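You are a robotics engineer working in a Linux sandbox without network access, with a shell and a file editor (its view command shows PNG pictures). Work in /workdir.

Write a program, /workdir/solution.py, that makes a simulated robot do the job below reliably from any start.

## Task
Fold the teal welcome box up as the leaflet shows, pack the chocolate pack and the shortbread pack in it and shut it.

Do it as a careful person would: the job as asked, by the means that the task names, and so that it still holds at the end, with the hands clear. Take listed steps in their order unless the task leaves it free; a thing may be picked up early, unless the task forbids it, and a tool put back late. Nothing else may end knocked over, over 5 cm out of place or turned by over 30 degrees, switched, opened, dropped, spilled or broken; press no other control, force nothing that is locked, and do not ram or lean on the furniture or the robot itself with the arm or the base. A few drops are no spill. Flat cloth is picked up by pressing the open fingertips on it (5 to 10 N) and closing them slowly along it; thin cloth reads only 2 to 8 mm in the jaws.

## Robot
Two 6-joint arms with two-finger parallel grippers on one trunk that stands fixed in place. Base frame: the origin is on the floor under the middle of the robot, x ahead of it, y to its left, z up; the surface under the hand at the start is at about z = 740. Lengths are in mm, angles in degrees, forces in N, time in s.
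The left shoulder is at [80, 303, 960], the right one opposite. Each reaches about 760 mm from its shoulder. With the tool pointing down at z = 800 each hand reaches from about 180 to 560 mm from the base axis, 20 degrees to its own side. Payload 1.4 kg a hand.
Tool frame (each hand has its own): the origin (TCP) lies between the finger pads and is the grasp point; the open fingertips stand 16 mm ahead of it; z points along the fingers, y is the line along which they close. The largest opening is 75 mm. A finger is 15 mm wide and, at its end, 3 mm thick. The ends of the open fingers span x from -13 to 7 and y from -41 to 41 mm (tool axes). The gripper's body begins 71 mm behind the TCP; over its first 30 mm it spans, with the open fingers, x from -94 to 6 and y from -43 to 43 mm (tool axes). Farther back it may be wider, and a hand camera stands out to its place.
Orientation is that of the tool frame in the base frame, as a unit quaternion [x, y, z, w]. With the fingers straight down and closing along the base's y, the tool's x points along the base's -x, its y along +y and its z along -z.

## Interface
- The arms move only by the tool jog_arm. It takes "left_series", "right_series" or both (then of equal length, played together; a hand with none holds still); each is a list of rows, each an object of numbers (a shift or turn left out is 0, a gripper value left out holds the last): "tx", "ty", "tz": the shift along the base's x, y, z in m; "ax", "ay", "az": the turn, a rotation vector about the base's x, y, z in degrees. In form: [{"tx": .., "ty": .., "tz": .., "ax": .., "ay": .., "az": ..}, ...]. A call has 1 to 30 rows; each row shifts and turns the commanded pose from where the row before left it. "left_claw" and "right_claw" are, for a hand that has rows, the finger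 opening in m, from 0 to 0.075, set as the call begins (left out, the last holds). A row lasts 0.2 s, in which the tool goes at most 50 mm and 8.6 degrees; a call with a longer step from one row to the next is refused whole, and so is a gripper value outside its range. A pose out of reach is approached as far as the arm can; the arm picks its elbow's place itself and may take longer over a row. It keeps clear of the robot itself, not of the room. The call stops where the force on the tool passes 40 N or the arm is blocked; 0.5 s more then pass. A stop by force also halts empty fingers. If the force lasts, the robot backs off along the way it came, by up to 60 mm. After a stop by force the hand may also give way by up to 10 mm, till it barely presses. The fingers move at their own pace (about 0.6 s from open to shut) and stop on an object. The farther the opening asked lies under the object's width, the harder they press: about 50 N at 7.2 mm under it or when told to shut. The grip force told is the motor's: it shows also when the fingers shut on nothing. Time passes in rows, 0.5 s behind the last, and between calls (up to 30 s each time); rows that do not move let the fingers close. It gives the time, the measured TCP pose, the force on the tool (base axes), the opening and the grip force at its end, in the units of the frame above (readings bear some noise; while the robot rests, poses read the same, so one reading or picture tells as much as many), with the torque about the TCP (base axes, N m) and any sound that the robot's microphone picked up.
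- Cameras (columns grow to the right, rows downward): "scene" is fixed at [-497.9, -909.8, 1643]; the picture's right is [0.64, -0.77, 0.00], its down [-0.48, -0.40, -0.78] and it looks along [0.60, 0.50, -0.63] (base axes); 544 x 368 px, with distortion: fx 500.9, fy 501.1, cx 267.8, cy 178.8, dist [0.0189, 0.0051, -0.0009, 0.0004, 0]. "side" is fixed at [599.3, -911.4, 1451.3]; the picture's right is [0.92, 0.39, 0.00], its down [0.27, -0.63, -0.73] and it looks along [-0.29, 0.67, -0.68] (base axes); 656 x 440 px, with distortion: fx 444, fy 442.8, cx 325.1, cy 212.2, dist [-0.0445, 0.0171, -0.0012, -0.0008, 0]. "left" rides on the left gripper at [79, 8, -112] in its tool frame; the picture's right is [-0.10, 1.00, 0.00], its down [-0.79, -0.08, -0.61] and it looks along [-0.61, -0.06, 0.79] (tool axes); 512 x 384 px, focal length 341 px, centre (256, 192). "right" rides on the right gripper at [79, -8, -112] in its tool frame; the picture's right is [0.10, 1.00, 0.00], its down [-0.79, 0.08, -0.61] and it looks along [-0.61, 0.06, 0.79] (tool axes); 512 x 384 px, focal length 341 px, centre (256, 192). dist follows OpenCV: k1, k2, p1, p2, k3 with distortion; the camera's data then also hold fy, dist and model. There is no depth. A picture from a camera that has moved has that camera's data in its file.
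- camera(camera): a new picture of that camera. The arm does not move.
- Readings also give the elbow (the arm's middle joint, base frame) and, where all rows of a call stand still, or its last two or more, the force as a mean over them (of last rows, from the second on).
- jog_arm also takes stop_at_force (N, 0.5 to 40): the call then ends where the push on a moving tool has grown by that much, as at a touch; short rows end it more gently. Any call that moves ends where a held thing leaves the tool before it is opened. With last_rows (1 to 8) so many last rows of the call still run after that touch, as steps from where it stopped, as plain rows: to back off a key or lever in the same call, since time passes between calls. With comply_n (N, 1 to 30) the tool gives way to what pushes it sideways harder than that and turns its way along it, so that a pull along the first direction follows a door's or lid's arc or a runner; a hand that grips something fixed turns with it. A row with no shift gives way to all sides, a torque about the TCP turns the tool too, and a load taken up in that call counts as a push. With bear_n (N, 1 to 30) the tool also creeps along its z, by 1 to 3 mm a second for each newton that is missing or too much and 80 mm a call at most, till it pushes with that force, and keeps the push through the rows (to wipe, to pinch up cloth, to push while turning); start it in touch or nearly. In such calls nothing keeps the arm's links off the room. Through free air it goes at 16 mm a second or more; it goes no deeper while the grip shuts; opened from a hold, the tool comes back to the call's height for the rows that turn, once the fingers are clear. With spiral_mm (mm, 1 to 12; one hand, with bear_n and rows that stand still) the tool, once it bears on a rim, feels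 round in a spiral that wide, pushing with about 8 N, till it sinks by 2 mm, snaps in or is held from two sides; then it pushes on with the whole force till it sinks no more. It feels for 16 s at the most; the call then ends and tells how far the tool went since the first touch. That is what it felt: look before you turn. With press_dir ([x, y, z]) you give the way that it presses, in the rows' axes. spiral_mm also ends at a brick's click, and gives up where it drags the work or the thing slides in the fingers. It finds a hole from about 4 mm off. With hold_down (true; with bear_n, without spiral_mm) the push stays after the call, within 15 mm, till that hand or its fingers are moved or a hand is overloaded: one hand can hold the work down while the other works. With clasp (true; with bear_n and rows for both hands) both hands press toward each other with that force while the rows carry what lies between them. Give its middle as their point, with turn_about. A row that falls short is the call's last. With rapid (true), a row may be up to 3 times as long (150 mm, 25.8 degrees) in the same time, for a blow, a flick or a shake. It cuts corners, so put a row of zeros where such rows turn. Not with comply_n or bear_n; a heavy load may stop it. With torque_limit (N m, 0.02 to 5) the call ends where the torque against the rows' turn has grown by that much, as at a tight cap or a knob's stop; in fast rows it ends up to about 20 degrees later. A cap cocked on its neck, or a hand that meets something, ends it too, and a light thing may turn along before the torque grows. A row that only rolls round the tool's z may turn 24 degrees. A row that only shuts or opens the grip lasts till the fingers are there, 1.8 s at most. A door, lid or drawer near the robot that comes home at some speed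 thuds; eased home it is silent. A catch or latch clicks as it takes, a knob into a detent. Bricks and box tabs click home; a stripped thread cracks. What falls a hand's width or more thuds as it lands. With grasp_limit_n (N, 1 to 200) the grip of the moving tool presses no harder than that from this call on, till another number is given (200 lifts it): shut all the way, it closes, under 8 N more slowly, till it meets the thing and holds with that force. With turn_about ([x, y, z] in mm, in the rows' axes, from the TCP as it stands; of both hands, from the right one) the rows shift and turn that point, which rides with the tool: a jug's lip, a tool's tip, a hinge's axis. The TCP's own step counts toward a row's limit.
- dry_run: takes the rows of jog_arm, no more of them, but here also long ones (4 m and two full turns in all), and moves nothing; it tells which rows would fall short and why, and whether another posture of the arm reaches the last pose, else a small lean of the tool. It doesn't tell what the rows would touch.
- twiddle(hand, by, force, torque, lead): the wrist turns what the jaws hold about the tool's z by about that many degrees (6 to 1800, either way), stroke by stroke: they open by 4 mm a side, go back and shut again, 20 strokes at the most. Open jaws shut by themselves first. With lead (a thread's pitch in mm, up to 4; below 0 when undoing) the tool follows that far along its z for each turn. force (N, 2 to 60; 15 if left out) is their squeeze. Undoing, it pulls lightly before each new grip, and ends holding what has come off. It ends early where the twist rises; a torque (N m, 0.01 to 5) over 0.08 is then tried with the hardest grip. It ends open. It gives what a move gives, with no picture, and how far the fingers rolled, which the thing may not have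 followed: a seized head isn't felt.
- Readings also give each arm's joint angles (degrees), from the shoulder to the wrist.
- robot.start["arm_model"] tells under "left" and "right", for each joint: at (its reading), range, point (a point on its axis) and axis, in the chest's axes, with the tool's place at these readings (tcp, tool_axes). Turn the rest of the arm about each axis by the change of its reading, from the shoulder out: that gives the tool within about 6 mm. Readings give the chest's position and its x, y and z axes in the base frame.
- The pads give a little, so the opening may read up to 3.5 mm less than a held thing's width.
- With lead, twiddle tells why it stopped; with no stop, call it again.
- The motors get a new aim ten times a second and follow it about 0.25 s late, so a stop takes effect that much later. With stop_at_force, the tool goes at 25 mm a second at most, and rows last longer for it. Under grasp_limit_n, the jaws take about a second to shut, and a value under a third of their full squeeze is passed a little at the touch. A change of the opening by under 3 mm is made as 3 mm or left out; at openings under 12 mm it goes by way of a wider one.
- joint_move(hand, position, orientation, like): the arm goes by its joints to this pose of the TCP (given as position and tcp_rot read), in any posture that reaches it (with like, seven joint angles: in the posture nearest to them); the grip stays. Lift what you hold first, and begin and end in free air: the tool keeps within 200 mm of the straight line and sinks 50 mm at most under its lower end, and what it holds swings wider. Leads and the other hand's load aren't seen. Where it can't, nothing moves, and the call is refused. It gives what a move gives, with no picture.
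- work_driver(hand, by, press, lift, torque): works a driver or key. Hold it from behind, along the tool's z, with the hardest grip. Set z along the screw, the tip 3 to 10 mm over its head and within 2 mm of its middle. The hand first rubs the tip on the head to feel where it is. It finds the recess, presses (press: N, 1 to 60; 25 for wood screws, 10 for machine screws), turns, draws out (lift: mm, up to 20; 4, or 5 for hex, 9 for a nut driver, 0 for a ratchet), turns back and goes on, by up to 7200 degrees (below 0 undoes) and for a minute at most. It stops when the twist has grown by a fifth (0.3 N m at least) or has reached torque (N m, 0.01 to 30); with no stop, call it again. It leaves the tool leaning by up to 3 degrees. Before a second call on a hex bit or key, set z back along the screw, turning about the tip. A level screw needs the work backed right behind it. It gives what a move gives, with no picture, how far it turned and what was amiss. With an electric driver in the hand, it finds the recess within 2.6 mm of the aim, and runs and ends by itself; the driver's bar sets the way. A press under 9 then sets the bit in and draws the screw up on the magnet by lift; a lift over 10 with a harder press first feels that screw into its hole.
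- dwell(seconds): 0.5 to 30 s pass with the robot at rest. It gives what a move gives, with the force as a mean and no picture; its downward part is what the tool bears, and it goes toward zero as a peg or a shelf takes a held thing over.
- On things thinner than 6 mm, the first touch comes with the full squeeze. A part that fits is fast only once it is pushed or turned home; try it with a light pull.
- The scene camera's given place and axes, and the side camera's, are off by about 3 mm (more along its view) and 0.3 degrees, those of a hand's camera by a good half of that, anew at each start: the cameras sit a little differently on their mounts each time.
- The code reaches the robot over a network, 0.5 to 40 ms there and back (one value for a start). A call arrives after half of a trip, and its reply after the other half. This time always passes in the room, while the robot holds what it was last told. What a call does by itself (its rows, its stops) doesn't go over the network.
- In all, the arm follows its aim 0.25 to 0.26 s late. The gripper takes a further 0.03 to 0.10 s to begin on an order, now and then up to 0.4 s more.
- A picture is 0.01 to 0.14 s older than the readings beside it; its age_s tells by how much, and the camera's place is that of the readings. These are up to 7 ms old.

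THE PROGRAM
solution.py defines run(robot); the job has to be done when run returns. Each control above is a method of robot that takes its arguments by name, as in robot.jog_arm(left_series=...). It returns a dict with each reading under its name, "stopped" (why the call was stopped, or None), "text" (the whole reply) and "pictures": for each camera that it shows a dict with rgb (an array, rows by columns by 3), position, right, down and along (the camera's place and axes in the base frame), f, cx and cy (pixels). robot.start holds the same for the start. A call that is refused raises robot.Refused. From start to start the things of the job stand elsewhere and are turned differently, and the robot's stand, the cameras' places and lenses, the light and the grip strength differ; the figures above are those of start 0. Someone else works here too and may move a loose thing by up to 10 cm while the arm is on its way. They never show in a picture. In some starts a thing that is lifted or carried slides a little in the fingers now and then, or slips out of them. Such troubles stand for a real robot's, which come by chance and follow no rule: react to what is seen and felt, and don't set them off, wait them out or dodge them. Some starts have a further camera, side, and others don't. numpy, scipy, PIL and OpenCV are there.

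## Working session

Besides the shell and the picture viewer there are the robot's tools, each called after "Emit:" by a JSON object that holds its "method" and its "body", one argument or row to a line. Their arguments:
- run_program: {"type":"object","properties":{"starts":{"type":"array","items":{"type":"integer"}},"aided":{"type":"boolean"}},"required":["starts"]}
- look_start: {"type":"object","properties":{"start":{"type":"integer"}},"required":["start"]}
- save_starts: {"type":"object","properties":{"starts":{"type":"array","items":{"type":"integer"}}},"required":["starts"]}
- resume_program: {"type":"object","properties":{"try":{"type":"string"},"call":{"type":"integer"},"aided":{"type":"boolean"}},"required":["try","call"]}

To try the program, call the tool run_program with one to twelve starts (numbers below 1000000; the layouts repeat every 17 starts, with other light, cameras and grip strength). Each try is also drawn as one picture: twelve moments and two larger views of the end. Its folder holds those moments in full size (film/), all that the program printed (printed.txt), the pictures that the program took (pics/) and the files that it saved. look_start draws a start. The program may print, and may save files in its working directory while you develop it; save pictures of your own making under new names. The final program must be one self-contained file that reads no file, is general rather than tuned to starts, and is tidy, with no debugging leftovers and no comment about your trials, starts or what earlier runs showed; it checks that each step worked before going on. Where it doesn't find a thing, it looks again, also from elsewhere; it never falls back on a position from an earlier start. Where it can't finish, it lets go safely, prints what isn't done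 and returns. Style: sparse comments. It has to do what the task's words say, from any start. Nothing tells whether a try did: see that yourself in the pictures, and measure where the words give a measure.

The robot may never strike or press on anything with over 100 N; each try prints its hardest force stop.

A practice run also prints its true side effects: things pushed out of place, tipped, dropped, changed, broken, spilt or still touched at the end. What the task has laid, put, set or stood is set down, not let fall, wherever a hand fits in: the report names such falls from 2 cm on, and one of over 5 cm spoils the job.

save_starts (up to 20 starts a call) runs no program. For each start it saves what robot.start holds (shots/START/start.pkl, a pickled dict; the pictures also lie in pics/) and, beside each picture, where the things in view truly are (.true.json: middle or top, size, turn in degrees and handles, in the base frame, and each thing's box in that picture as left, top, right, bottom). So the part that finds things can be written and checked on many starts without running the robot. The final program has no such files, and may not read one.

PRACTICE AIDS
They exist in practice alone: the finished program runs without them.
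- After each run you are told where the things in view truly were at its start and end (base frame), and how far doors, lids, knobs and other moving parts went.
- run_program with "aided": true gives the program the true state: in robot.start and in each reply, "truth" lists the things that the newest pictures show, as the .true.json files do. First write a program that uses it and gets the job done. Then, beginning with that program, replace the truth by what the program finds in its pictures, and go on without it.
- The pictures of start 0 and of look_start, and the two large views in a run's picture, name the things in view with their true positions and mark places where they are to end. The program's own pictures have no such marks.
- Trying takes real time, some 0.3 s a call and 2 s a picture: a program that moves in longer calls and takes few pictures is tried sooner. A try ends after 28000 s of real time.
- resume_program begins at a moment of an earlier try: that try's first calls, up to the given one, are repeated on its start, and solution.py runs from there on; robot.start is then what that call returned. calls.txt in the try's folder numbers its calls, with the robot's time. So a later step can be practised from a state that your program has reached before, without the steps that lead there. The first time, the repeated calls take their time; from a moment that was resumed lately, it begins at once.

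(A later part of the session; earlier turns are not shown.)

```bash
cd /workdir/dev; cat job.py folds.py
```

```text
from plan import *


class Trouble(Exception):
    pass


class Cell(Rig):
    """The robot with what it knows of the table."""

    def __init__(self, robot):
        super().__init__(robot)
        self.belief = Belief(self.arms)
        self.fixtures = np.array([[2000.0, 0, 0]])
        self.packs = {}
        self.random = np.random.default_rng(0)

    def spot(self, x, y, z=0.0):
        """A point of the box's frame (z over the table) in the room."""
        place = self.belief.place
        return rz(place[2]) @ [x, y, z] + [place[0], place[1], TABLE]

    def way(self, x, y, z=0.0):
        return rz(self.belief.place[2]) @ [x, y, z]

    def in_box(self, p):
        return (p - self.spot(0, 0)) @ rz(self.belief.place[2])

    def space(self, hand, skip=None):
        """The room for a hand; for work on the panels in skip, without these and without what lies flat."""
        frames = zip(NAMES, PANEL_CLOUDS, *panel_frames(self.belief.place, self.belief.angles))
        things = [cloud @ R.T + t for name, cloud, R, t in frames if name not in (skip or ())]
        things = np.vstack(things + [pack.cloud() for pack in self.packs.values()] + [[[3000, 0, 1000]]])
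        return Space(hand, self.arms, things if skip is None else things[things[:, 2] > TABLE + 8], self.fixtures)

    def choose(self, moves, skip):
        """The moves that fit, best first. A move has a hand, an outline of poses and a cost."""
        spaces = {hand: self.space(hand, skip) for hand in SIGN}
        rated = [(spaces[move.hand].rate(move.outline()), move) for move in moves]
        return [move for mark, move in sorted(rated, key=lambda r: r[1].cost - r[0]) if mark > 0]

    def route(self, hand, goal, width, space=None, room=25.0):
        """Joint rows from here to the goal angles that keep clear of everything, or None."""
        arm, space = self.arms[hand], space or self.space(hand)
        start = arm.aim if arm.synced else arm.q
        width = max(width, arm.width)
        ends = [np.array(space.gaps(q, width)) for q in (start, goal)]

        def raised(q, by):
            p, R = fk(hand, q)
            inward = unit([60 - p[0], 300 * SIGN[hand] - p[1], 0])
            for lean, back in ((0, 0), (10, 0), (20, 0), (20, 40), (30, 80)):
                up, margin = ik(hand, p + by * UP + back * inward, rot(np.cross(UP, inward) * lean * RAD) @ R)
                if margin > 0.05:
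                    return up
            return q

        def clear(rows):
            tips = np.array([fk(hand, q)[0] for q in [start] + rows])
            gone = np.r_[0, np.cumsum(np.linalg.norm(np.diff(tips, axis=0), axis=1))][1:]
            for q, s in zip(rows, gone):
                need = np.minimum(room, np.minimum(ends[0] + 0.25 * s, ends[1] + 0.25 * (gone[-1] - s)) - 3)
                if (np.array(space.gaps(q, width)) < need).any():
                    return False
            return True
        home = ik(hand, *HOME[hand])[0]
        for first, last, via in ((0, 0, []), (0, 60, []), (60, 0, []), (60, 60, []), (120, 120, []), (200, 200, []),
                                 (60, 60, [home]), (140, 140, [home]), (220, 220, [home])):
            stops = [start] + ([raised(start, first)] if first else []) + via + ([raised(goal, last)] if last else []) + [goal]
            if clear([q for a, b in zip(stops, stops[1:]) for q in joint_line(hand, a, b, 20, 5)]):
                return [q for a, b in zip(stops, stops[1:]) for q in joint_line(hand, a, b)]
        return None

    def travel(self, hand, p, R, width=None, room=25.0):
        arm = self.arms[hand]
        if not arm.synced:
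            self.sync(arm)
        goal, margin = arm.solve(p, R)
        rows = self.route(hand, goal, arm.width if width is None else width, room=room) if margin > 0.02 else None
        if rows is None:
            raise Trouble(f'the {hand} hand has no free way to {np.round(p)}')
        self.run_rows(hand, rows, width)

    def run_rows(self, hand, rows, width=None):
        arm = self.arms[hand]
        rows = rows[:-1] + [rows[-1] + 0.3 * (([arm.aim] + rows)[-2] - rows[-1]), rows[-1]]
        moved = rows[-1] - ([arm.aim] * 3 + rows)[-4]
        if self.play({hand: [arm.command(q) for q in rows]}, None if width is None else {hand: width}):
            arm.learn(moved * (moved * arm.push > 0) * (np.abs(arm.push) == 1))

    def picture(self, name):
        return self.robot.camera(camera=name)['pictures'][name]

    def look(self, name):
        return self.belief.update(name, self.picture(name))[1]

    def worth(self, hand, q, blank):
        """How much a picture from these joint angles would tell."""
        belief, arm = self.belief, self.arms[hand]
        kept, arm.q = arm.q, q
        view = belief.view(hand, blank)
        A = belief.sensitivity(hand, blank)
        arm.q = kept
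        uv, n, outer, J, _ = visible_edges(view, belief.place, belief.angles)
        if len(uv) < 10:
            return 0.0
        J = J[outer & (sample(view.hidden, uv[:, None])[:, 0] == 0) & view.inside(uv, 100, 15)]
        H = J.T @ J
        noise = np.diag(np.r_[np.full(3, 0.6), np.full(3, 0.12 * RAD), np.zeros(len(H) - 6)] ** 2)
        H = H @ np.linalg.inv(np.eye(len(H)) + noise @ H)
        return np.linalg.slogdet(np.eye(len(H)) + A @ belief.P @ A.T @ H)[1] * min(1, len(J) / 60)

    def survey(self, hand, at=None, spread=110.0, tries=24):
        """Take the hand's camera where it learns most about the box, and look."""
        arm, space = self.arms[hand], self.space(hand)
        if not arm.synced:
            self.sync(arm)
        blank = dict(rgb=np.zeros((384, 512, 3), np.uint8), f=340.6, cx=256, cy=192)
        unsure = np.sqrt(np.trace(self.belief.P[self.belief.SLOT[hand], self.belief.SLOT[hand]][3:6, 3:6])) > 4 * RAD
        centre = self.spot(0, 30) if at is None else at
        options = []
        for _ in range(600):
            aim = centre + np.r_[self.random.uniform(-spread, spread, 2), 0]
            ahead = np.degrees(np.arctan2(aim[1] - 300 * SIGN[hand], aim[0] - 60))
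            R = leaning(ahead + self.random.uniform(-90, 90), self.random.uniform(-10, 40), ahead + 180 + self.random.uniform(-95, 95))
            sight = R @ unit([-0.42, 0, 0.9])
            p = aim - sight * self.random.uniform(210, 360) - R @ arm.mount[0]
            q, margin = ik(hand, p, R)
            if margin > 0.15 and sight[2] < -0.5 and min(space.gaps(q, 75)) > (60 if unsure else 35):
                options.append((self.worth(hand, q, blank) - 0.7 * np.abs(q - arm.q).max(), len(options), q))
                if len(options) == tries:
                    break
        for _, _, q in sorted(options, reverse=True)[:6]:
            rows = self.route(hand, q, 75, space, 45 if unsure else 25)
            if rows:
                self.run_rows(hand, rows, 75)
                return self.look(hand)
        return 0.0

    def park(self, hand):
        self.travel(hand, *HOME[hand])


HOME = {h: (np.array([290, 400 * s, 990.0]), leaning(20 * s, 15, 180 + 20 * s)) for h, s in SIGN.items()}
from job import *

# ---------------------------------------------------------------- folding

LENGTH = {'side': 49.2, 'inner': 48.1, 'flap': 40.8, 'wing': 40.8}
PLACES = {'side': (0, -35, 35), 'inner': (0, -18, 18), 'flap': (0, -40, 40), 'wing': (222, 205, 240)}
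ROLL = 25.0


def carried_by(name):
    return [n for n, moved in zip(NAMES, MOVED_BY[:, CREASES.index(name)]) if moved]


def sets_to(angle):
    """Where a crease comes to rest after it has been held at an angle."""
    return max(0.65 * (angle - 11), 0)


class Pinch:
    """One finger stands on the flat card behind a crease while the other draws the panel up and over."""

    def __init__(self, cell, name, back, hand, flip, lean, shift):
        self.hand, self.flip, self.back, self.options = hand, flip, back, (hand, flip, lean, shift)
        _, at, axis, _ = PANELS[name]
        self.length = LENGTH[name.strip('+-')]
        self.axis = cell.way(*axis)
        self.out = np.cross(UP, self.axis)
        self.origin = cell.spot(*(np.add(at, np.abs(axis) * shift)), HALF)
        self.R = frame(-UP + np.tan(lean * RAD) * self.axis, -flip * self.out)
        self.corner = -5 if self.R[2, 0] > 0 else 6
        self.push = -15 * UP - 3.5 * self.out
        self.cost = 0.02 * (shift != PLACES[name.strip('+-')][0])
        arm = cell.arms[hand]
        q = ik(hand, *self.pose(ROLL, 50))[0]
        self.cost += np.linalg.norm(jacobian(hand, q)[:3] @ arm.strain(q, self.push / 10)) / 40

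    def point(self, width):
        return np.array([self.corner, self.flip * (width / 2 + 3), 16])

    def outer(self, width):
        return np.array([self.corner, -self.flip * width / 2, 16])

    def by_outer(self, roll, out, height):
        R = rot(self.axis * roll * RAD) @ self.R
        return self.origin + out * self.out + (height - HALF) * UP - R @ self.outer(75), R

    def pose(self, roll, width, height=0.0):
        R = rot(self.axis * roll * RAD) @ self.R
        return self.origin - self.back * self.out + (HALF + height) * UP - R @ self.point(width), R

    def edge(self, roll, angle):
        """The opening at which the finger meets the panel's edge, and how far behind the tip it does."""
        turn, roll = (angle - roll) * RAD, roll * RAD
        return (self.length * np.cos(turn) + self.back * np.cos(roll) - HALF * np.sin(roll) - 3,
                self.length * np.sin(turn) - self.back * np.sin(roll) - HALF * np.cos(roll))

    def carried(self, roll, depth):
        """The panel's angle if its edge stays this far behind the tip."""
        sine = (depth + self.back * np.sin(roll * RAD) + HALF * np.cos(roll * RAD)) / self.length
        return roll + np.arcsin(min(sine, 1)) / RAD

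    def opening(self, roll, angle):
        """The opening at which the fingertip holds the panel at an angle past upright."""
        return (self.back * np.sin(angle * RAD) + HALF * (1 + np.cos(angle * RAD))) / np.sin((angle - roll) * RAD) - 3

    def outline(self):
        return [(*self.pose(roll, width, height), width, self.push * (height == 0))
                for roll, width, height in ((-2, 75, 40), (-2, 75, 0), (ROLL, 60, 0), (ROLL, 20, 0))]


class Wall:
    """An upright panel held by its faces."""

    def __init__(self, cell, name, hand, flip, lean, shift, depth=20.0):
        self.hand, self.options = hand, (hand, flip, lean, shift)
        Rs, ts = panel_frames(cell.belief.place, cell.belief.angles)
        k = NAMES.index(name)
        _, at, axis, _ = PANELS[name]
        along, out = np.array([*axis, 0.0]), np.cross(UP, [*axis, 0.0])
        self.R = Rs[k] @ frame(-out + np.tan(lean * RAD) * along, flip * UP)
        tip = np.array([*at, 0.0]) + np.abs(along) * shift + (LENGTH[name.strip('+-')] - depth) * out
        self.p = Rs[k] @ tip + ts[k] - 16 * self.R[:, 2]
        self.axis, self.origin = Rs[k] @ along, Rs[k] @ [*at, 0] + ts[k]
        self.cost = 0.002 * abs(lean)
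        self.later = []

    def outline(self):
        return [(self.p - 40 * self.R[:, 2], self.R, 36, 0 * UP), (self.p, self.R, 36, 0 * UP)] + [(*pose, 36, 0 * UP) for pose in self.later]


def swung(pose, origin, turn):
    R = rot(turn)
    return origin + R @ (pose[0] - origin), R @ pose[1]


class Folder(Cell):
    def pinches(self, name, back):
        return self.choose([Pinch(self, name, back, hand, flip, lean, shift) for hand in SIGN for flip in (1, -1)
                            for lean in (-25, -12, 12, 25) for shift in PLACES[name.strip('+-')]], carried_by(name))

    def anchor(self, pinch, rise):
        self.travel(pinch.hand, *pinch.pose(-2, 75, rise + 20), 75)
        error = self.land(pinch.hand, *pinch.pose(-2, 75), pinch.point(75), care=np.outer(pinch.out, pinch.out))
        self.note('land', pinch, error)
        self.anchored(pinch, [(-1, 75)], share=0.5, rest=0)
        self.anchored(pinch, [(-0.5, 75)])

    def engage(self, pinch, angle):
        """Slide the outer fingertip along the table until it pushes the panel's edge, then stand the inner one on the card."""
        hand, tip = pinch.hand, pinch.outer(75)
        reach = pinch.length * np.cos(angle * RAD)
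        pinch.back = 78 - reach
        self.follow({hand: line(self.target(hand), pinch.by_outer(-5, reach + 8, 10), 12)}, {hand: 75}, rest=0, grasp_limit_n=200)
        self.go(hand, *pinch.by_outer(-5, reach + 8, -3), 5)
        self.note('land', pinch)
        self.follow({hand: [pinch.by_outer(-5, reach + u, -2) for u in (8, 5, 2, -1, -4, -6)]}, force={hand: -3 * UP - 1.5 * pinch.out}, point=tip)
        p, R = self.arms[hand].pose()
        pinch.origin = pinch.origin + pinch.out * ((p + R @ tip - pinch.origin) @ pinch.out - reach)
        self.note('slid', pinch)
        self.anchored(pinch, [(-3, 75), (-1.5, 75)], share=0.5, rest=0)
        self.anchored(pinch, [(-0.5, 75)])

    def anchored(self, pinch, states, claw=None, share=1.0, **options):
        hand = pinch.hand
        return self.follow({hand: [pinch.pose(roll, width, -1) for roll, width in states]}, None if claw is None else {hand: claw},
                           {hand: share * pinch.push}, point=pinch.point(states[-1][1]), **options)

    def jaws(self, pinch, roll, width, step=9.0):
        """Change the opening in steps, the hand moving so that the standing finger stays."""
        now = self.arms[pinch.hand].width
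        for w in np.linspace(now, width, int(abs(width - now) / step) + 2)[1:]:
            self.anchored(pinch, [(roll, w)], w, rest=0)
            self.note(f' jaws {w:.0f}', pinch)

    def leave(self, pinch, roll):
        width = self.arms[pinch.hand].width
        self.anchored(pinch, [(roll, width)], share=0.3, rest=0)
        self.follow({pinch.hand: [pinch.pose(roll * (1 - k / 6), width, 12 * k) for k in range(1, 7)]}, grasp_limit_n=200)

    def wait(self, seconds):
        self.take(self.robot.dwell(seconds=seconds))

    def lift(self, pinch, angle, squeeze=14):
        """Raise a flat panel in several pinches, each of which takes its edge deeper into the jaws."""
        arm = self.arms[pinch.hand]
        self.travel(pinch.hand, *pinch.by_outer(-5, pinch.length + 8, pinch.length * np.sin(angle * RAD) + 25), 75)
        for _ in range(6):
            top = 17 if angle < 4 else ROLL
            self.engage(pinch, angle)
            self.note('stand', pinch)
            first, depth = pinch.edge(-2, angle)
            states = [(r, pinch.edge(r, pinch.carried(r, depth))[0]) for r in np.linspace(-0.5, top, int(top / 4) + 2)[1:]]
            claw = states[-1][1] - 10
            self.anchored(pinch, [(-0.5, first - 1)], claw, rest=2, grasp_limit_n=squeeze)
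            self.note(f'pinch {first:.0f}', pinch)
            off = arm.width - first
            self.anchored(pinch, [(roll, width + off) for roll, width in states])
            reached = pinch.carried(top, depth)
            self.note(f'roll {reached:.0f} {states[-1][1] + off:.0f}', pinch)
            if arm.width > claw + 1.5 or reached > 65:
                if reached > 65:
                    break
                self.wait(5)
                self.note('held', pinch)
                angle = sets_to(reached - 2)
            self.jaws(pinch, top, 75, 20)
            self.anchored(pinch, [(top, 75)], share=0.3, rest=0)
        self.jaws(pinch, ROLL, 8)
        self.wait(6)
        self.note('held', pinch)
        self.jaws(pinch, ROLL, 60, 14)
        self.leave(pinch, ROLL)

    def overfold(self, pinch, angle):
        self.anchor(pinch, pinch.length)
        self.anchored(pinch, [(roll, 75) for roll in np.linspace(0, ROLL, 6)], grasp_limit_n=20)
        self.jaws(pinch, ROLL, pinch.opening(ROLL, angle))
        self.wait(9)
        self.note('held', pinch)
        self.jaws(pinch, ROLL, 70, 14)
        self.leave(pinch, ROLL)

    def slide(self, name, place):
        """Move the box over the table by an upright wall."""
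        now = self.belief.place.copy()
        turn = (place[2] - now[2] + np.pi) % (2 * np.pi) - np.pi
        shift = np.r_[place[:2] - now[:2], 0]
        n = int(max(np.linalg.norm(shift) / 15, abs(turn) / RAD / 3)) + 1
        walls = [Wall(self, name, hand, flip, lean, at) for hand in SIGN for flip in (1, -1) for lean in (-25, 0, 25) for at in PLACES[name.strip('+-')]]
        for wall in walls:
            wall.path = [swung((wall.p + shift * k / n, wall.R), self.spot(0, 0) + shift * k / n, UP * turn * k / n) for k in range(1, n + 1)]
            wall.later = [wall.path[-1]]
        wall = self.choose(walls, NAMES)[0]
        hand = wall.hand
        self.travel(hand, wall.p - 45 * wall.R[:, 2], wall.R, 36)
        self.go(hand, wall.p, wall.R, 12)
        self.grip(hand, 0, grasp_limit_n=200)
        self.follow({hand: wall.path})
        self.grip(hand, 36)
        p, R = wall.path[-1]
        self.go(hand, p - 60 * R[:, 2], R, 15)
        self.belief.place[:] = now + [*shift[:2], turn]
        self.belief.loosen(4, 2)
        return hand
```

```bash
cd /workdir/dev; cat harness.py xb.py x7.py x6.py x8.py mock.py build.sh; cat ../runs/022_start10/log.txt | cut -c1-200 | head -80
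```

```text
import pickle as _pk, copy as _cp, os as _os
np.set_printoptions(precision=1, suppress=True, linewidth=200)
_LOG = open('log.txt', 'w'); MOCK = bool(_os.environ.get('MOCK'))
def log(*a):
    print(*a, file=_LOG, flush=True)
class Spy:
    def __init__(self, robot, n=0):
        self._r, self.n, self.start, self.Refused = robot, n, robot.start, robot.Refused
        self.truth, self.trace, self.job, self.t = {}, [], None, 0
        self.note(robot.start)
    def note(self, r):
        for t in r.get('truth') or []:
            self.truth[t['name'].replace('teal welcome ', '')] = t
    def __getattr__(self, name):
        f = getattr(self._r, name)
        def call(**k):
            r = f(**k); self.n += 1; self.note(r); self.t = r.get('time', self.t)
            extra = [l for l in r['text'].split('\n') if not l.startswith(('stops so far', 'time', 'left_', 'right_', 'chest', 'right joints', 'left joints', 'taken', 'stops so far'))]
            if extra: log('   !', self.n, name, ' | '.join(extra)[:260])
            self.trace.append((self.n, name, k, {a: b for a, b in r.items() if a != 'pictures'}, {h: (a.cmd, a.push.copy(), a.synced) for h, a in self.job.arms.items()} if self.job else None))
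            return r
        return call
    SHORT = {'right side': 'side+', 'left side': 'side-', 'right front ear': 'front ear+', 'left front ear': 'front ear-', 'right back ear': 'back ear+', 'left back ear': 'back ear-', 'front wall': 'front', 'wall top': 'top', 'inner wall': 'inner', 'back wall': 'back', 'lid': 'lid', 'lid flap': 'flap', 'right lid wing': 'wing+', 'left lid wing': 'wing-'}
    def angles(self):
        return {s: self.truth['box ' + n]['now'] for n, s in self.SHORT.items() if 'box ' + n in self.truth}
    def tell(self):
        b = self.truth.get('box')
        if not b: return ''
        return f"T {b['centre'][0]:.0f},{b['centre'][1]:.0f},{b['centre'][2]:.0f} y{b['yaw']:.0f} t{b['tilt']} " + ' '.join(f"{k.replace('ront ','').replace('ack ','')}={v:.0f}" for k, v in self.angles().items() if abs(v) > .9)
def save(job, tag):
    d = {'arms': {h: dict(a.__dict__) for h, a in job.arms.items()}, 'x': job.belief.x, 'P': job.belief.P, 'n': job.robot.n, 'truth': job.robot.truth,
         'job': {k: v for k, v in job.__dict__.items() if k not in ('arms', 'belief', 'robot')}}
    _pk.dump(d, open(f'ck_{tag}.pkl', 'wb')); log('== checkpoint', tag, 'call', job.robot.n, 't', job.robot.t)
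def load(cls, robot, path):
    d = _pk.load(open(path, 'rb')); job = cls.__new__(cls); job.__dict__.update(d['job'])
    job.robot = Spy(robot, d['n']); job.robot.truth = {**d['truth'], **job.robot.truth}; job.robot.job = job; job.arms = {}
    for h, a in d['arms'].items():
        job.arms[h] = Arm.__new__(Arm); job.arms[h].__dict__.update({k: v for k, v in a.items() if not hasattr(Arm, k)})
    job.belief = Belief(job.arms); job.belief.x, job.belief.P = d['x'], d['P']
    if MOCK: robot.adopt(job)
    return job
def finish(job):
    _pk.dump(job.robot.trace, open('trace.pkl', 'wb'))

_look = Cell.look
def _logged_look(self, name):
    if MOCK: return 1.0
    pic = self.picture(name)
    _pk.dump((name, pic, {h: dict(a.__dict__) for h, a in self.arms.items()}, self.belief.x.copy(), self.belief.P.copy(), dict(self.robot.truth)), open(f'v{self.robot.n:03d}.pkl', 'wb'))
    v, share = self.belief.update(name, pic)
    log('look', self.robot.n, name, round(share, 2), self.belief.place[:2], round(self.belief.place[2] / RAD, 1), ' '.join(f"{k.replace('ront ','').replace('ack ','')}={self.belief.angle(k):.0f}" for k in CREASES if abs(self.belief.angle(k)) > .9), '|', self.robot.tell())
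    return share
Cell.look = _logged_look
def snap(self, name):
    if MOCK: return
    pic = self.picture(name)
    _pk.dump((name, pic, {h: dict(a.__dict__) for h, a in self.arms.items()}, self.belief.x.copy(), self.belief.P.copy(), dict(self.robot.truth)), open(f'v{self.robot.n:03d}.pkl', 'wb'))
Cell.snap = snap
def tipoff(R, side, w):
    ys = [side * w / 2] if side else [-3, 3]
    c = np.array([(x, y, 16) for x in (-5, 6) for y in ys])
    return c[(c @ R.T)[:, 2].argmin()]
def _note(self, tag, P=None, *more):
    s = ''
    if isinstance(P, Pinch):
        A = self.arms[P.hand]
        def uv(o): p, R = A.pose(); d = p + R @ o - P.origin; return np.array([d @ P.out, d[2]])
        s = f"in {uv(P.point(A.width))} out {uv([P.corner, -P.flip * A.width / 2, 16])} w {A.width} g {self.robot.trace[-1][3].get(P.hand + '_grip_force')} lead {np.linalg.norm(A.cmd[0] - fk(P.hand, A.q)[0]):.0f}"
    elif P in SIGN:
        A = self.arms[P]; p, R = A.pose(); s = f'tip {self.in_box(p + 16 * R[:, 2])} w {A.width} F {A.force}'
    log(self.robot.n, tag, s, *more, self.robot.tell())
Cell.note = _note
def tell_belief(J, guess={}):
    if MOCK:
        for n, a in guess.items(): J.belief.expect(n, a, 1.5)
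        return
    J.snap('scene')
    for n, a in J.robot.angles().items(): J.belief.expect(n, a, 1.5)
    b = J.robot.truth['box']; d = np.array(b['centre'][:2]) - J.belief.place[:2]
    J.belief.place[:2] += d; J.belief.place[2] = b['yaw'] * RAD; J.belief.loosen(2, 1)
def panel(J, name, goal):
    P = J.pinches(name, 78 - LENGTH[name.strip('+-')])[0]; log(name, P.options); h = P.hand
    J.lift(P, 0); tell_belief(J, {name: 65}); J.look(h); J.park(h)
    if J.belief.angle(name) < 55: return
    P = J.pinches(name, 45)[0]; log(name, P.options); h = P.hand
    J.overfold(P, goal); tell_belief(J, {name: 82}); J.look(h); J.park(h)
    save(J, name)
def run(robot):
    J = load(Folder, robot, '/workdir/runs/008_start10/ck_cal.pkl'); robot = J.robot
    try:
        panel(J, 'side-', 136)
        panel(J, 'flap', 150)
    finally: finish(J)
def run(robot):
    J = load(Cell, robot, '/workdir/runs/014_start10/ck_ready.pkl'); robot = J.robot; B = J.belief
    L, A = J.arms['left'], J.arms['right']
    def tip(A, o): p, R2 = A.pose(); return J.in_box(p + R2 @ o)
    out = J.way(-1, 0)
    R = frame(-UP - .25 * out + np.tan(30 * RAD) * J.way(0, -1), -out); o = tipoff(R, 0, 0)
    def pose(a, r=27, off=0):
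        c, s = np.cos(a * RAD), np.sin(a * RAD)
        return J.spot(-91.5 - r * c - (4.5 + off) * s, 25, 1.5 + r * s - (4.5 + off) * c) - R @ o, R
    def st(tag): log(tag, tip(A, o), A.force, np.degrees(A.behind), robot.tell())
    home = J.spot(-132, 25, 28) - R @ o, R
    log(A.solve(*home)[1])
    J.go('right', *home, 10); st('at')
    for a, f, wait in ((128, 4, 20), (128, 4, 0), (128, 4, 0), (128, 4, 0), (128, 4, 0), (128, 4, 20), (100, 2, 0), (100, 2, 0), (138, 5, 20)):
        path = [(*pose(b, 37), f * b / a * (-np.sin(b * RAD) * out + np.cos(b * RAD) * UP)) for b in np.linspace(60, a, 10)]
        J.follow({'right': path}, point=o); st(f'fold {a}')
        if wait: robot.dwell(seconds=wait); st('wait')
        J.follow({'right': [pose(b, 28, 0) for b in np.linspace(a, 70, 8)] + [home]}); st('  free')
    J.snap('right'); J.snap('scene')
    save(J, 'end'); finish(J)
def run(robot):
    import re
    J = load(Cell, robot, '/workdir/runs/008_start10/ck_cal.pkl'); R0 = robot
    rng = np.random.default_rng(1); res = []
    h = 'right'; A = J.arms[h]; J.sync(A)
    def row(a, b): return dict(zip(('tx', 'ty', 'tz', 'ax', 'ay', 'az'), map(float, np.r_[(b[0] - a[0]) / 1000, np.degrees(rotvec(b[1] @ a[1].T))])))
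    while len(res) < 70:
        R = leaning(rng.uniform(0, 360), rng.uniform(0, 25), rng.uniform(0, 360))
        p1 = np.array([400, rng.uniform(-150, 100), rng.uniform(735, 800)]); p2 = p1 - [240, 0, 0]
        if min(ik(h, p1 + (p2 - p1) * t, R)[1] for t in np.linspace(0, 1, 6)) < .1: continue
        qs = joint_line(h, A.q, ik(h, p1, R)[0], 200, 40)
        poses = [A.cmd] + [fk(h, q) for q in qs] + [(p1 + (p2 - p1) * t, R) for t in np.linspace(0, 1, 4)[1:]]
        r = R0.dry_run(right_series=[row(a, b) for a, b in zip(poses, poses[1:])])
        res.append((p1, p2, R, len(poses) - 1, r['text'], {k: v for k, v in r.items() if k not in ('text', 'pictures')}))
    _pk.dump(res, open('dry.pkl', 'wb'))
    for r in res[:3]: log(r[3:])
import os, sys, runpy, time, numpy as np
os.environ['MOCK'] = '1'; os.makedirs('/tmp/mock', exist_ok=True); os.chdir('/tmp/mock')
from scipy.spatial.transform import Rotation as Rot
G = runpy.run_path('/workdir/solution.py')
class Mock:
    class Refused(Exception): pass
    def __init__(s): s.start = {}; s.t = 0; s.n = 0
    def adopt(s, job): s.job = job; s.w = {h: a.width for h, a in job.arms.items()}
    def reply(s):
        r = {'stopped': None, 'text': '', 'time': s.t}; s.n += 1
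        for h, a in s.job.arms.items():
            p, R = G['fk'](h, a.aim)
            r.update({h + '_position': p, h + '_tcp_rot': Rot.from_matrix(R).as_quat(), h + '_width': s.w[h], h + '_wrist_force': [0, 0, 0], h + '_grip_force': 0})
        return r
    def jog_arm(s, **k):
        for h in s.w:
            if h + '_claw' in k: assert 0 <= k[h + '_claw'] <= .075 and h + '_series' in k; s.w[h] = max(k[h + '_claw'] * 1000, 2)
            s.t += .2 * len(k.get(h + '_series', []))
        return s.reply()
    def joint_move(s, **k): return s.reply()
    def dwell(s, seconds): s.t += seconds; return s.reply()
m = Mock(); t = time.time()
try: G['run'](m)
finally: print('mock calls', m.n, 'sim', round(m.t), 'real', round(time.time() - t))
#!/bin/bash
# usage: build.sh files...
cd /workdir/dev
cat kin.py arm.py box.py see.py plan.py job.py folds.py "$@" | grep -vE '^from (kin|arm|box|see|job|plan|folds) import \*' > ../solution.py
python3 -m py_compile ../solution.py && rm -rf ../__pycache__
side- ('right', 1, -12, 0)
31 land in [-19.3   5.7] out [58.4 -0.4] w 75.0 g 0.0 lead 19 T 354,-43,741 y177 t0 
32 slid in [-28.7   1.6] out [49.2 -2.4] w 75.0 g 0.0 lead 45 T 354,-43,741 y177 t0 
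34 stand in [-29.7  -3.4] out [48.1 -3.7] w 74.8 g 0.1 lead 76 T 354,-43,741 y177 t0 
35 pinch 75 in [-27.6  -2.5] out [41.4 -3.1] w 66.0 g 15.7 lead 76 T 355,-44,741 y177 t0 
36 roll 30 63 in [-31.3  -3.6] out [31.6 15.4] w 62.7 g 0.0 lead 90 T 355,-44,741 y177 t0 
37  jaws 75 in [-30.4  -1.9] out [43.2 20.9] w 74.1 g 0.1 lead 89 T 355,-44,741 y177 t0 
40 land in [-18.8   4.2] out [58.8 -1.8] w 74.8 g 0.1 lead 17 T 354,-44,741 y177 t0 
41 slid in [-28.6   1.2] out [49.1 -2.5] w 74.8 g 0.8 lead 45 T 354,-44,741 y177 t0 
43 stand in [-28.2  -2.9] out [49.2 -3.5] w 74.4 g 0.0 lead 79 T 354,-44,741 y177 t0 
44 pinch 75 in [-26.8  -2.6] out [37.5 -3.8] w 61.4 g 0.0 lead 77 T 355,-44,741 y177 t0 
45 roll 30 58 in [-31.1  -3.6] out [30.1 14.7] w 60.9 g 0.1 lead 92 T 355,-44,741 y177 t0 
46  jaws 75 in [-29.9  -2.3] out [43.8 21.3] w 74.4 g 0.0 lead 90 T 354,-44,741 y177 t0 
49 land in [-18.3   5.6] out [59.5 -0.1] w 75.0 g 0.0 lead 18 T 351,-45,742 y177 t0 
50 slid in [-28.7   1.5] out [49.2 -2.4] w 75.0 g 0.4 lead 45 T 351,-45,742 y177 t0 
52 stand in [-29.8  -3.9] out [48.  -4.7] w 74.8 g 0.1 lead 78 T 351,-45,741 y177 t0 
53 pinch 75 in [-27.7  -3. ] out [37.1 -4.3] w 61.8 g 0.0 lead 76 T 352,-45,741 y177 t0 
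54 roll 30 59 in [-31.6  -3.8] out [30.  15.1] w 61.4 g 0.2 lead 91 T 352,-45,741 y177 t0 
55  jaws 75 in [-30.6  -2.2] out [43.2 21.2] w 74.4 g 0.0 lead 89 T 352,-45,741 y177 t0 
58 land in [-19.3   4.8] out [58.5 -1.1] w 75.0 g 0.1 lead 18 T 351,-45,741 y177 t0 
59 slid in [-28.7   1.3] out [49.2 -2.4] w 75.0 g 0.0 lead 46 T 351,-45,741 y177 t0 
61 stand in [-29.4  -3.9] out [48.4 -4.5] w 74.8 g 0.1 lead 80 T 351,-45,741 y177 t0 
62 pinch 75 in [-28.4  -4. ] out [36.9 -5.5] w 62.3 g 0.1 lead 77 T 352,-45,741 y177 t0 
63 roll 30 59 in [-31.2  -3.7] out [30.8 15.2] w 61.8 g 0.2 lead 92 T 352,-45,741 y177 t0 
64  jaws 75 in [-30.1  -2.2] out [43.5 20.8] w 74.1 g 0.1 lead 90 T 352,-45,741 y177 t0 
67 land in [-22.2   5.2] out [55.1 -1.6] w 74.6 g 0.1 lead 17 T 350,-45,741 y177 t0 
68 slid in [-28.6   2.4] out [49.1 -2.1] w 74.8 g 0.2 lead 43 T 350,-45,741 y177 t0 
70 stand in [-29.3  -3.5] out [48.3 -4.2] w 74.6 g 0.1 lead 80 T 350,-45,741 y177 t0 
71 pinch 75 in [-26.9  -2.6] out [37.7 -3.6] w 61.6 g 0.2 lead 79 T 351,-45,741 y177 t0 
72 roll 30 59 in [-30.8  -3.4] out [30.3 15.3] w 60.9 g 0.0 lead 92 T 351,-45,741 y177 t0 
73  jaws 75 in [-30.3  -2.4] out [43.5 20.9] w 74.4 g 0.1 lead 89 T 351,-45,741 y177 t0 
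76 land in [-19.8   5.7] out [58.  -0.3] w 75.0 g 0.1 lead 19 T 349,-45,742 y177 t0 
77 slid in [-28.7   1.5] out [49.2 -2.7] w 75.0 g 0.1 lead 45 T 349,-45,742 y177 t0 
79 stand in [-29.5  -3.6] out [48.3 -3.6] w 74.8 g 0.0 lead 81 T 349,-45,742 y177 t0 
80 pinch 75 in [-27.4  -2.9] out [37.2 -3.6] w 61.6 g 0.2 lead 80 T 350,-45,742 y177 t0 
81 roll 30 59 in [-31.1  -3.6] out [30.2 15.2] w 61.2 g 0.0 lead 92 T 350,-45,741 y177 t0 
82  jaws 75 in [-30.1  -2.2] out [43.7 21.1] w 74.4 g 0.0 lead 90 T 350,-45,741 y177 t0 
84  jaws 66 in [-29.9  -2.7] out [34.3 27.1] w 67.8 g 0.2 lead 93 T 350,-46,741 y177 t0 
85  jaws 58 in [-28.   -2.4] out [25.6 23.3] w 56.5 g 0.1 lead 94 T 351,-45,741 y177 t0 
86  jaws 50 in [-27.8  -3. ] out [19.4 19.6] w 49.3 g 0.0 lead 94 T 351,-45,742 y177 t0 
87  jaws 41 in [-26.6  -2.4] out [13.9 16.8] w 41.8 g 0.1 lead 95 T 352,-45,742 y177 t0 
88  jaws 33 in [-25.5  -2.6] out [ 5.2 12.4] w 31.2 g 0.1 lead 95 T 353,-45,741 y177 t0 
89  jaws 25 in [-25.5  -3.2] out [-1.3  8.7] w 24.0 g 0.1 lead 95 T 354,-45,741 y176 t0 
90  jaws 16 in [-25.   -3.2] out [-7.5  5.4] w 16.5 g 0.1 lead 95 T 354,-45,742 y176 t0 
91  jaws 8 in [-24.5  -3.5] out [-14.3   1.6] w 8.4 g 0.1 lead 95 T 355,-45,741 y176 t0 
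92 held in [-24.   -2.9] out [-13.8   2.2] w 8.4 g 0.1 lead 96 T 355,-45,741 y176 t0 
93  jaws 21 in [-24.6  -2.3] out [-3.1  8.1] w 20.9 g 0.1 lead 92 T 354,-45,741 y176 t0 
94  jaws 34 in [-27.7  -2.3] out [ 4.9 13. ] w 33.0 g 0.0 lead 90 T 350,-46,741 y177 t0 
95  jaws 47 in [-29.1  -2.2] out [15.7 18.5] w 46.4 g 0.1 lead 89 T 349,-46,741 y177 t0 
96  jaws 60 in [-31.2  -2.3] out [25.1 23.7] w 59.0 g 0.0 lead 89 T 348,-46,741 y177 t0 
look 100 right 1.0 [345.4 -43.9] 177.4  | T 347,-46,742 y177 t0 
flap ('right', 1, -12, 0)
104 land in [-27.7   4. ] out [49.6 -2.6] w 74.6 g 0.2 lead 10 T 347,-46,742 y177 t0 
105 slid in [-37.    0.3] out [40.7 -2.8] w 74.8 g 1.8 lead 23 T 347,-46,742 y177 t0 
107 stand in [-35.9  -2. ] out [41.2 -2.4] w 74.1 g 0.0 lead 38 T 347,-46,741 y177 t0 
108 pinch 75 in [-35.1  -1.6] out [34.8 -2.2] w 66.9 g 13.0 lead 39 T 347,-46,741 y177 t0 
109 roll 36 63 in [-36.8  -1. ] out [23.7 17.5] w 60.3 g 0.1 lead 33 T 347,-47,742 y177 t0 
110  jaws 75 in [-36.6  -1.4] out [37.  22.6] w 74.4 g 0.0 lead 44 T 347,-47,741 y177 t0 
113 land in [-29.6   4.4] out [48.2 -2.2] w 75.0 g 0.1 lead 10 T 347,-47,742 y177 t0 
114 slid in [-37.1   0.5] out [40.8 -2.9] w 75.0 g 0.0 lead 22 T 347,-47,742 y177 t0 
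116 stand in [-35.9  -1.6] out [41.9 -2.7] w 74.8 g 0.0 lead 41 T 347,-47,741 y177 t0 
117 pinch 75 in [-34.5  -1.5] out [32.3 -2.9] w 63.8 g 11.1 lead 41 T 347,-47,742 y177 t0 
118 roll 36 59 in [-36.5  -1. ] out [24.9 17.7] w 61.2 g 4.7 lead 35 T 347,-47,742 y177 t0 flap=31
119  jaws 75 in [-35.9  -1.7] out [37.8 21.9] w 74.4 g 0.1 lead 45 T 347,-47,742 y177 t0 flap=9
122 land in [-30.1   4.6] out [47.6 -2.2] w 75.0 g 0.0 lead 10 T 347,-48,742 y177 t0 flap=9
123 slid in [-37.1   0.7] out [40.8 -2.6] w 75.0 g 0.1 lead 23 T 347,-48,742 y177 t0 flap=9
125 stand in [-36.2  -1.7] out [41.4 -1.9] w 74.6 g 0.0 lead 41 T 347,-48,742 y177 t0 flap=9
126 pinch 75 in [-35.1  -1.7] out [29.5 -3. ] w 61.6 g 0.1 lead 40 T 347,-48,742 y177 t0 flap=9
127 roll 36 57 in [-37.2  -1.2] out [24.2 17.7] w 61.2 g 0.2 lead 36 T 347,-48,742 y177 t0 flap=9
128  jaws 75 in [-36.8  -1.8] out [36.9 21.8] w 74.4 g 0.0 lead 45 T 347,-48,742 y177 t0 flap=9
131 land in [-29.4   4.6] out [48.3 -2.3] w 75.0 g 0.0 lead 10 T 347,-48,742 y177 t0 flap=9
132 slid in [-37.1   1.1] out [40.8 -2.7] w 75.0 g 0.1 lead 23 T 347,-48,742 y177 t0 flap=9
134 stand in [-36.2  -1.8] out [41.6 -2.7] w 74.8 g 0.1 lead 40 T 347,-48,742 y177 t0 flap=9
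135 pinch 75 in [-35.3  -1.5] out [29.2 -3. ] w 61.6 g 0.0 lead 40 T 347,-49,742 y177 t0 flap=9
136 roll 36 57 in [-37.3  -1.2] out [24.2 18. ] w 61.4 g 0.1 lead 36 T 347,-49,742 y177 t0 flap=9
137  jaws 75 in [-36.9  -1.6] out [37.  21.7] w 74.4 g 0.2 lead 48 T 347,-49,742 y177 t0 flap=9
140 land in [-28.2   5.2] out [49.5 -1.3] w 75.0 g 0.1 lead 11 T 347,-49,742 y177 t0 flap=9
141 slid in [-37.1   1. ] out [40.8 -2.7] w 75.0 g 0.3 lead 24 T 347,-49,742 y177 t0 flap=9
143 stand in [-36.1  -1.6] out [41.7 -2.6] w 74.8 g 0.1 lead 41 T 347,-49,742 y177 t0 flap=9
144 pinch 75 in [-34.8  -1.5] out [30.1 -3.1] w 62.0 g 0.0 lead 41 T 347,-50,742 y177 t0 flap=9
```

```bash
cd /workdir/runs; for r in 018 021 013; do echo == $r; cat ${r}_start10/log.txt | cut -c1-160 | head -24; done
```

```text
== 018
side- [(0.99, ('right', 1, -12, 0), array([31., 35., 54.])), (0.97, ('right', 1, -25, 0), array([48., 32., 54.])), (0.97, ('right', 1, -12, 35), array([41., 35.
above 4.3 in [-20.8   8.2] out [57.2  7.1] w 75.0 0.0 T 354,-43,741 y177 t0 
touch in [-24.4   1.6] out [53.6 -0.9] w 75.0 0.0 T 354,-43,741 y177 t0 
press in [-26.9  -3.5] out [50.9 -5.3] w 74.8 0.2 T 354,-43,741 y177 t0 
pinch 70 in [-26.7  -3.6] out [46.8 -5.6] w 70.6 13.6 T 354,-43,741 y177 t0 
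roll 18 -> 30 w 68 in [-28.2  -4.3] out [38.6 15.9] w 66.7 10.9 T 354,-43,741 y177 t0 side-=28
held in [-28.2  -4.3] out [38.5 16. ] w 66.7 10.5 T 354,-44,741 y177 t0 side-=28
open in [-23.7  -1.3] out [49.8 23. ] w 74.4 0.1 T 354,-44,741 y177 t0 side-=11
back in [-22.3  -1.3] out [55.2  0.4] w 74.6 0.0 T 354,-44,741 y177 t0 side-=11
press in [-23.9  -2.6] out [53.5 -2.8] w 74.4 0.0 T 354,-44,741 y177 t0 side-=11
pinch 68 in [-22.  -3.] out [46.8 -3.8] w 65.8 8.9 T 354,-44,741 y177 t0 side-=11
   ! 47 jog_arm stopped in row 9 (right hand): the arm was blocked (hand on something outside); the commanded pose is now the measured one
roll 30 -> 64 w 56 in [-13.4   2. ] out [32.5 30.4] w 51.0 0.1 T 346,-44,742 y177 t0 side-=31
held in [-13.4   2. ] out [32.5 30.4] w 51.0 0.1 T 346,-44,742 y177 t0 side-=23
open in [-17.9  -1.4] out [48.4 38.5] w 74.4 0.1 T 345,-44,741 y178 t0 side-=23
back in [-15.5  -1.5] out [62.2  1.3] w 74.8 0.0 T 345,-44,741 y178 t0 side-=23
press in [-17.8  -3.3] out [59.8 -1.9] w 74.6 0.0 T 345,-44,741 y178 t0 side-=23
pinch 61 in [-18.   -3.7] out [34.7 -3.9] w 49.7 9.8 T 345,-44,741 y177 t0 side-=23
   ! 55 jog_arm stopped in row 9 (right hand): the arm was blocked (hand on something outside); the commanded pose is now the measured one
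roll 30 -> 86 w 33 in [-13.4   1.3] out [25.3 26. ] w 42.9 7.9 T 342,-44,741 y177 t0 side-=56
   ! 57 jog_arm stopped in row 5 (right hand): the arm was blocked (hand on something outside); the commanded pose is now the measured one
shut 35 in [-19.2   1.5] out [19.7 25.5] w 42.7 7.0 T 336,-45,741 y177 t0 side-=55
   ! 59 jog_arm stopped in row 5 (right hand): the arm was blocked (hand on something outside); the commanded pose is now the measured one
shut 27 in [-21.    2.4] out [17.  25.8] w 41.6 11.9 T 333,-47,741 y177 t0 side-=55
== 021
side- ('right', 1, -12, 0)
31 land in [-22.3   1. ] out [55.7 -1.1] w 75.0 g 0.0 lead 19 [-1.5  0.1  0. ] T 354,-43,741 y177 t0 
34 pinch 70 in [-21.8  -3.4] out [46.3 -3.4] w 65.1 g 6.1 lead 78 T 353,-43,741 y177 t0 side-=1
35 roll 28 63 in [-24.3  -3.8] out [36.1 14.6] w 60.1 g 0.1 lead 91 T 353,-43,741 y177 t0 
36 held in [-24.4  -3.7] out [35.9 14.8] w 60.1 g 0.1 lead 91 T 353,-43,741 y177 t0 
37  jaws 68 in [-22.8  -2.3] out [44.1 19.4] w 67.3 g 0.0 lead 89 T 353,-43,741 y177 t0 
38  jaws 75 in [-24.2  -2.1] out [49.7 20.9] w 74.4 g 0.0 lead 89 T 353,-43,741 y177 t0 
39 back in [-22.6  -1.8] out [55.2 -1.7] w 74.8 g 0.1 lead 74 T 353,-43,741 y177 t0 
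40 pinch 69 in [-20.9  -3.2] out [44.6 -4.1] w 62.5 g 8.1 lead 78 T 352,-43,741 y177 t0 side-=2
41 roll 50 56 in [-22.   -3.7] out [32.  22.4] w 57.0 g 0.0 lead 94 T 352,-43,741 y177 t0 side-=4
42 held in [-21.7  -3.3] out [32.2 22.9] w 57.0 g 0.1 lead 94 T 352,-43,741 y177 t0 side-=4
43  jaws 63 in [-20.7  -2.3] out [37.9 26.5] w 62.3 g 0.0 lead 91 T 352,-43,741 y177 t0 side-=4
44  jaws 69 in [-21.  -2.] out [43.4 29.3] w 68.6 g 0.1 lead 92 T 352,-43,741 y177 t0 side-=4
45  jaws 75 in [-20.8  -2.1] out [48.5 31.1] w 73.9 g 0.0 lead 91 T 351,-43,741 y177 t0 side-=4
46 back in [-19.   -2.1] out [58.4 -1.4] w 74.4 g 0.1 lead 75 T 351,-43,741 y177 t0 side-=4
47 pinch 65 in [-19.5  -3.5] out [44.4 -4.2] w 60.9 g 15.7 lead 80 T 352,-43,741 y177 t0 side-=4
48 roll 66 51 in [-18.3  -3.9] out [31.1 20.2] w 51.9 g 6.3 lead 96 T 349,-44,741 y177 t0 side-=34
49  jaws 43 in [-18.4  -4. ] out [30.6 20.6] w 51.9 g 5.3 lead 99 T 349,-43,741 y177 t0 side-=34
50  jaws 34 in [-16.5  -2.8] out [19.4 15.4] w 37.2 g 0.0 lead 99 T 346,-44,741 y177 t0 side-=13
51  jaws 26 in [-16.8  -3.9] out [8.8 9. ] w 25.7 g 0.1 lead 96 T 346,-44,741 y177 t0 side-=13
52  jaws 17 in [-16.2  -3.8] out [2.8 5.8] w 18.3 g 0.1 lead 98 T 347,-44,741 y177 t0 side-=13
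53  jaws 8 in [-15.3  -3.7] out [-7.5  0.2] w 5.7 g 0.1 lead 96 T 347,-43,741 y177 t0 side-=13
54 held in [-15.  -3.] out [-5.2  2. ] w 8.1 g 0.1 lead 98 T 347,-43,741 y177 t0 side-=13
55  jaws 21 in [-16.   -2.4] out [5.1 8.1] w 20.5 g 0.1 lead 94 T 345,-43,741 y177 t0 side-=13
== 013
lean in [-64.8   1.6  -2.4] out [-139.6    2.1   -5.1] w 74.8 0.2 [ 9.7  0.6 19.4] T 354,-44,741 y177 t0 
pinch in [-70.6   1.2  -1.8] out [-138.4    2.    -3.3] w 67.8 12.4 [ 3.2 -1.  18.4] T 355,-44,741 y177 t0 side-=2
20 in [-68.8   2.5  -2.7] out [-129.8    2.8   15.9] w 63.8 10.9 [ 6.5  0.3 19.3] T 355,-44,741 y177 t0 side-=28
   ! 42 jog_arm stops so far: 1 | stopped in row 5 (right hand): the arm was blocked (hand on something outside); the commanded pose is now the measured one
36 in [-78.1   1.3   5.1] out [-110.3    1.    27. ] w 38.9 0.0 [ 0.  -0.7  0.9] T 352,-45,741 y177 t0 side-=16
   ! 43 joint_move stops so far: 1
   ! 44 jog_arm stops so far: 1
ease in [-78.6   9.1   3.3] out [-84.2   9.    6.9] w 6.6 0.1 [ 1.5 -0.3  5.3] T 352,-45,741 y177 t0 side-=16
   ! 45 jog_arm stops so far: 1
open in [-81.    6.2   2.8] out [-145.8    7.4   40.1] w 74.8 0.0 [-4.7 -2.   7.3] T 352,-42,741 y177 t0 side-=16
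   ! 46 jog_arm stops so far: 1
back in [-76.8  -0.8   7. ] out [-151.7   -0.9    9.5] w 75.0 0.0 [-11.1  -3.5   2.5] T 353,-40,741 y177 t0 side-=16
== checkpoint regrip call 48 t 94.5
   ! 49 jog_arm stops so far: 1
   ! 50 jog_arm stops so far: 1
press in [-76.4  -0.4  -0.4] out [-151.2   -0.7    1.6] w 74.8 0.1 [-6.5 -0.9 15.2] T 353,-40,741 y177 t0 side-=16
   ! 51 jog_arm stops so far: 1
pinch in [-78.8  -0.1  -0.5] out [-140.    -0.7   -0.1] w 61.2 9.0 [-3.1 -0.2 16. ] T 354,-41,741 y177 t0 side-=16
   ! 52 jog_arm stops so far: 1
8 in [-78.   -0.7  -0.3] out [-138.5   -1.3    5.4] w 60.7 6.5 [ 5.6  1.7 17.8] T 354,-41,741 y177 t0 side-=22
   ! 53 jog_arm stops so far: 1
14 in [-81.2  -0.4  -0.3] out [-135.4   -0.6   11.2] w 55.4 8.7 [ 3.6  1.  18.3] T 353,-41,741 y177 t0 side-=30
   ! 54 jog_arm stops so far: 1
20 in [-79.6   0.2  -0.9] out [-132.     0.    15.3] w 54.8 5.3 [ 3.   0.7 19.3] T 353,-41,741 y177 t0 side-=37
```

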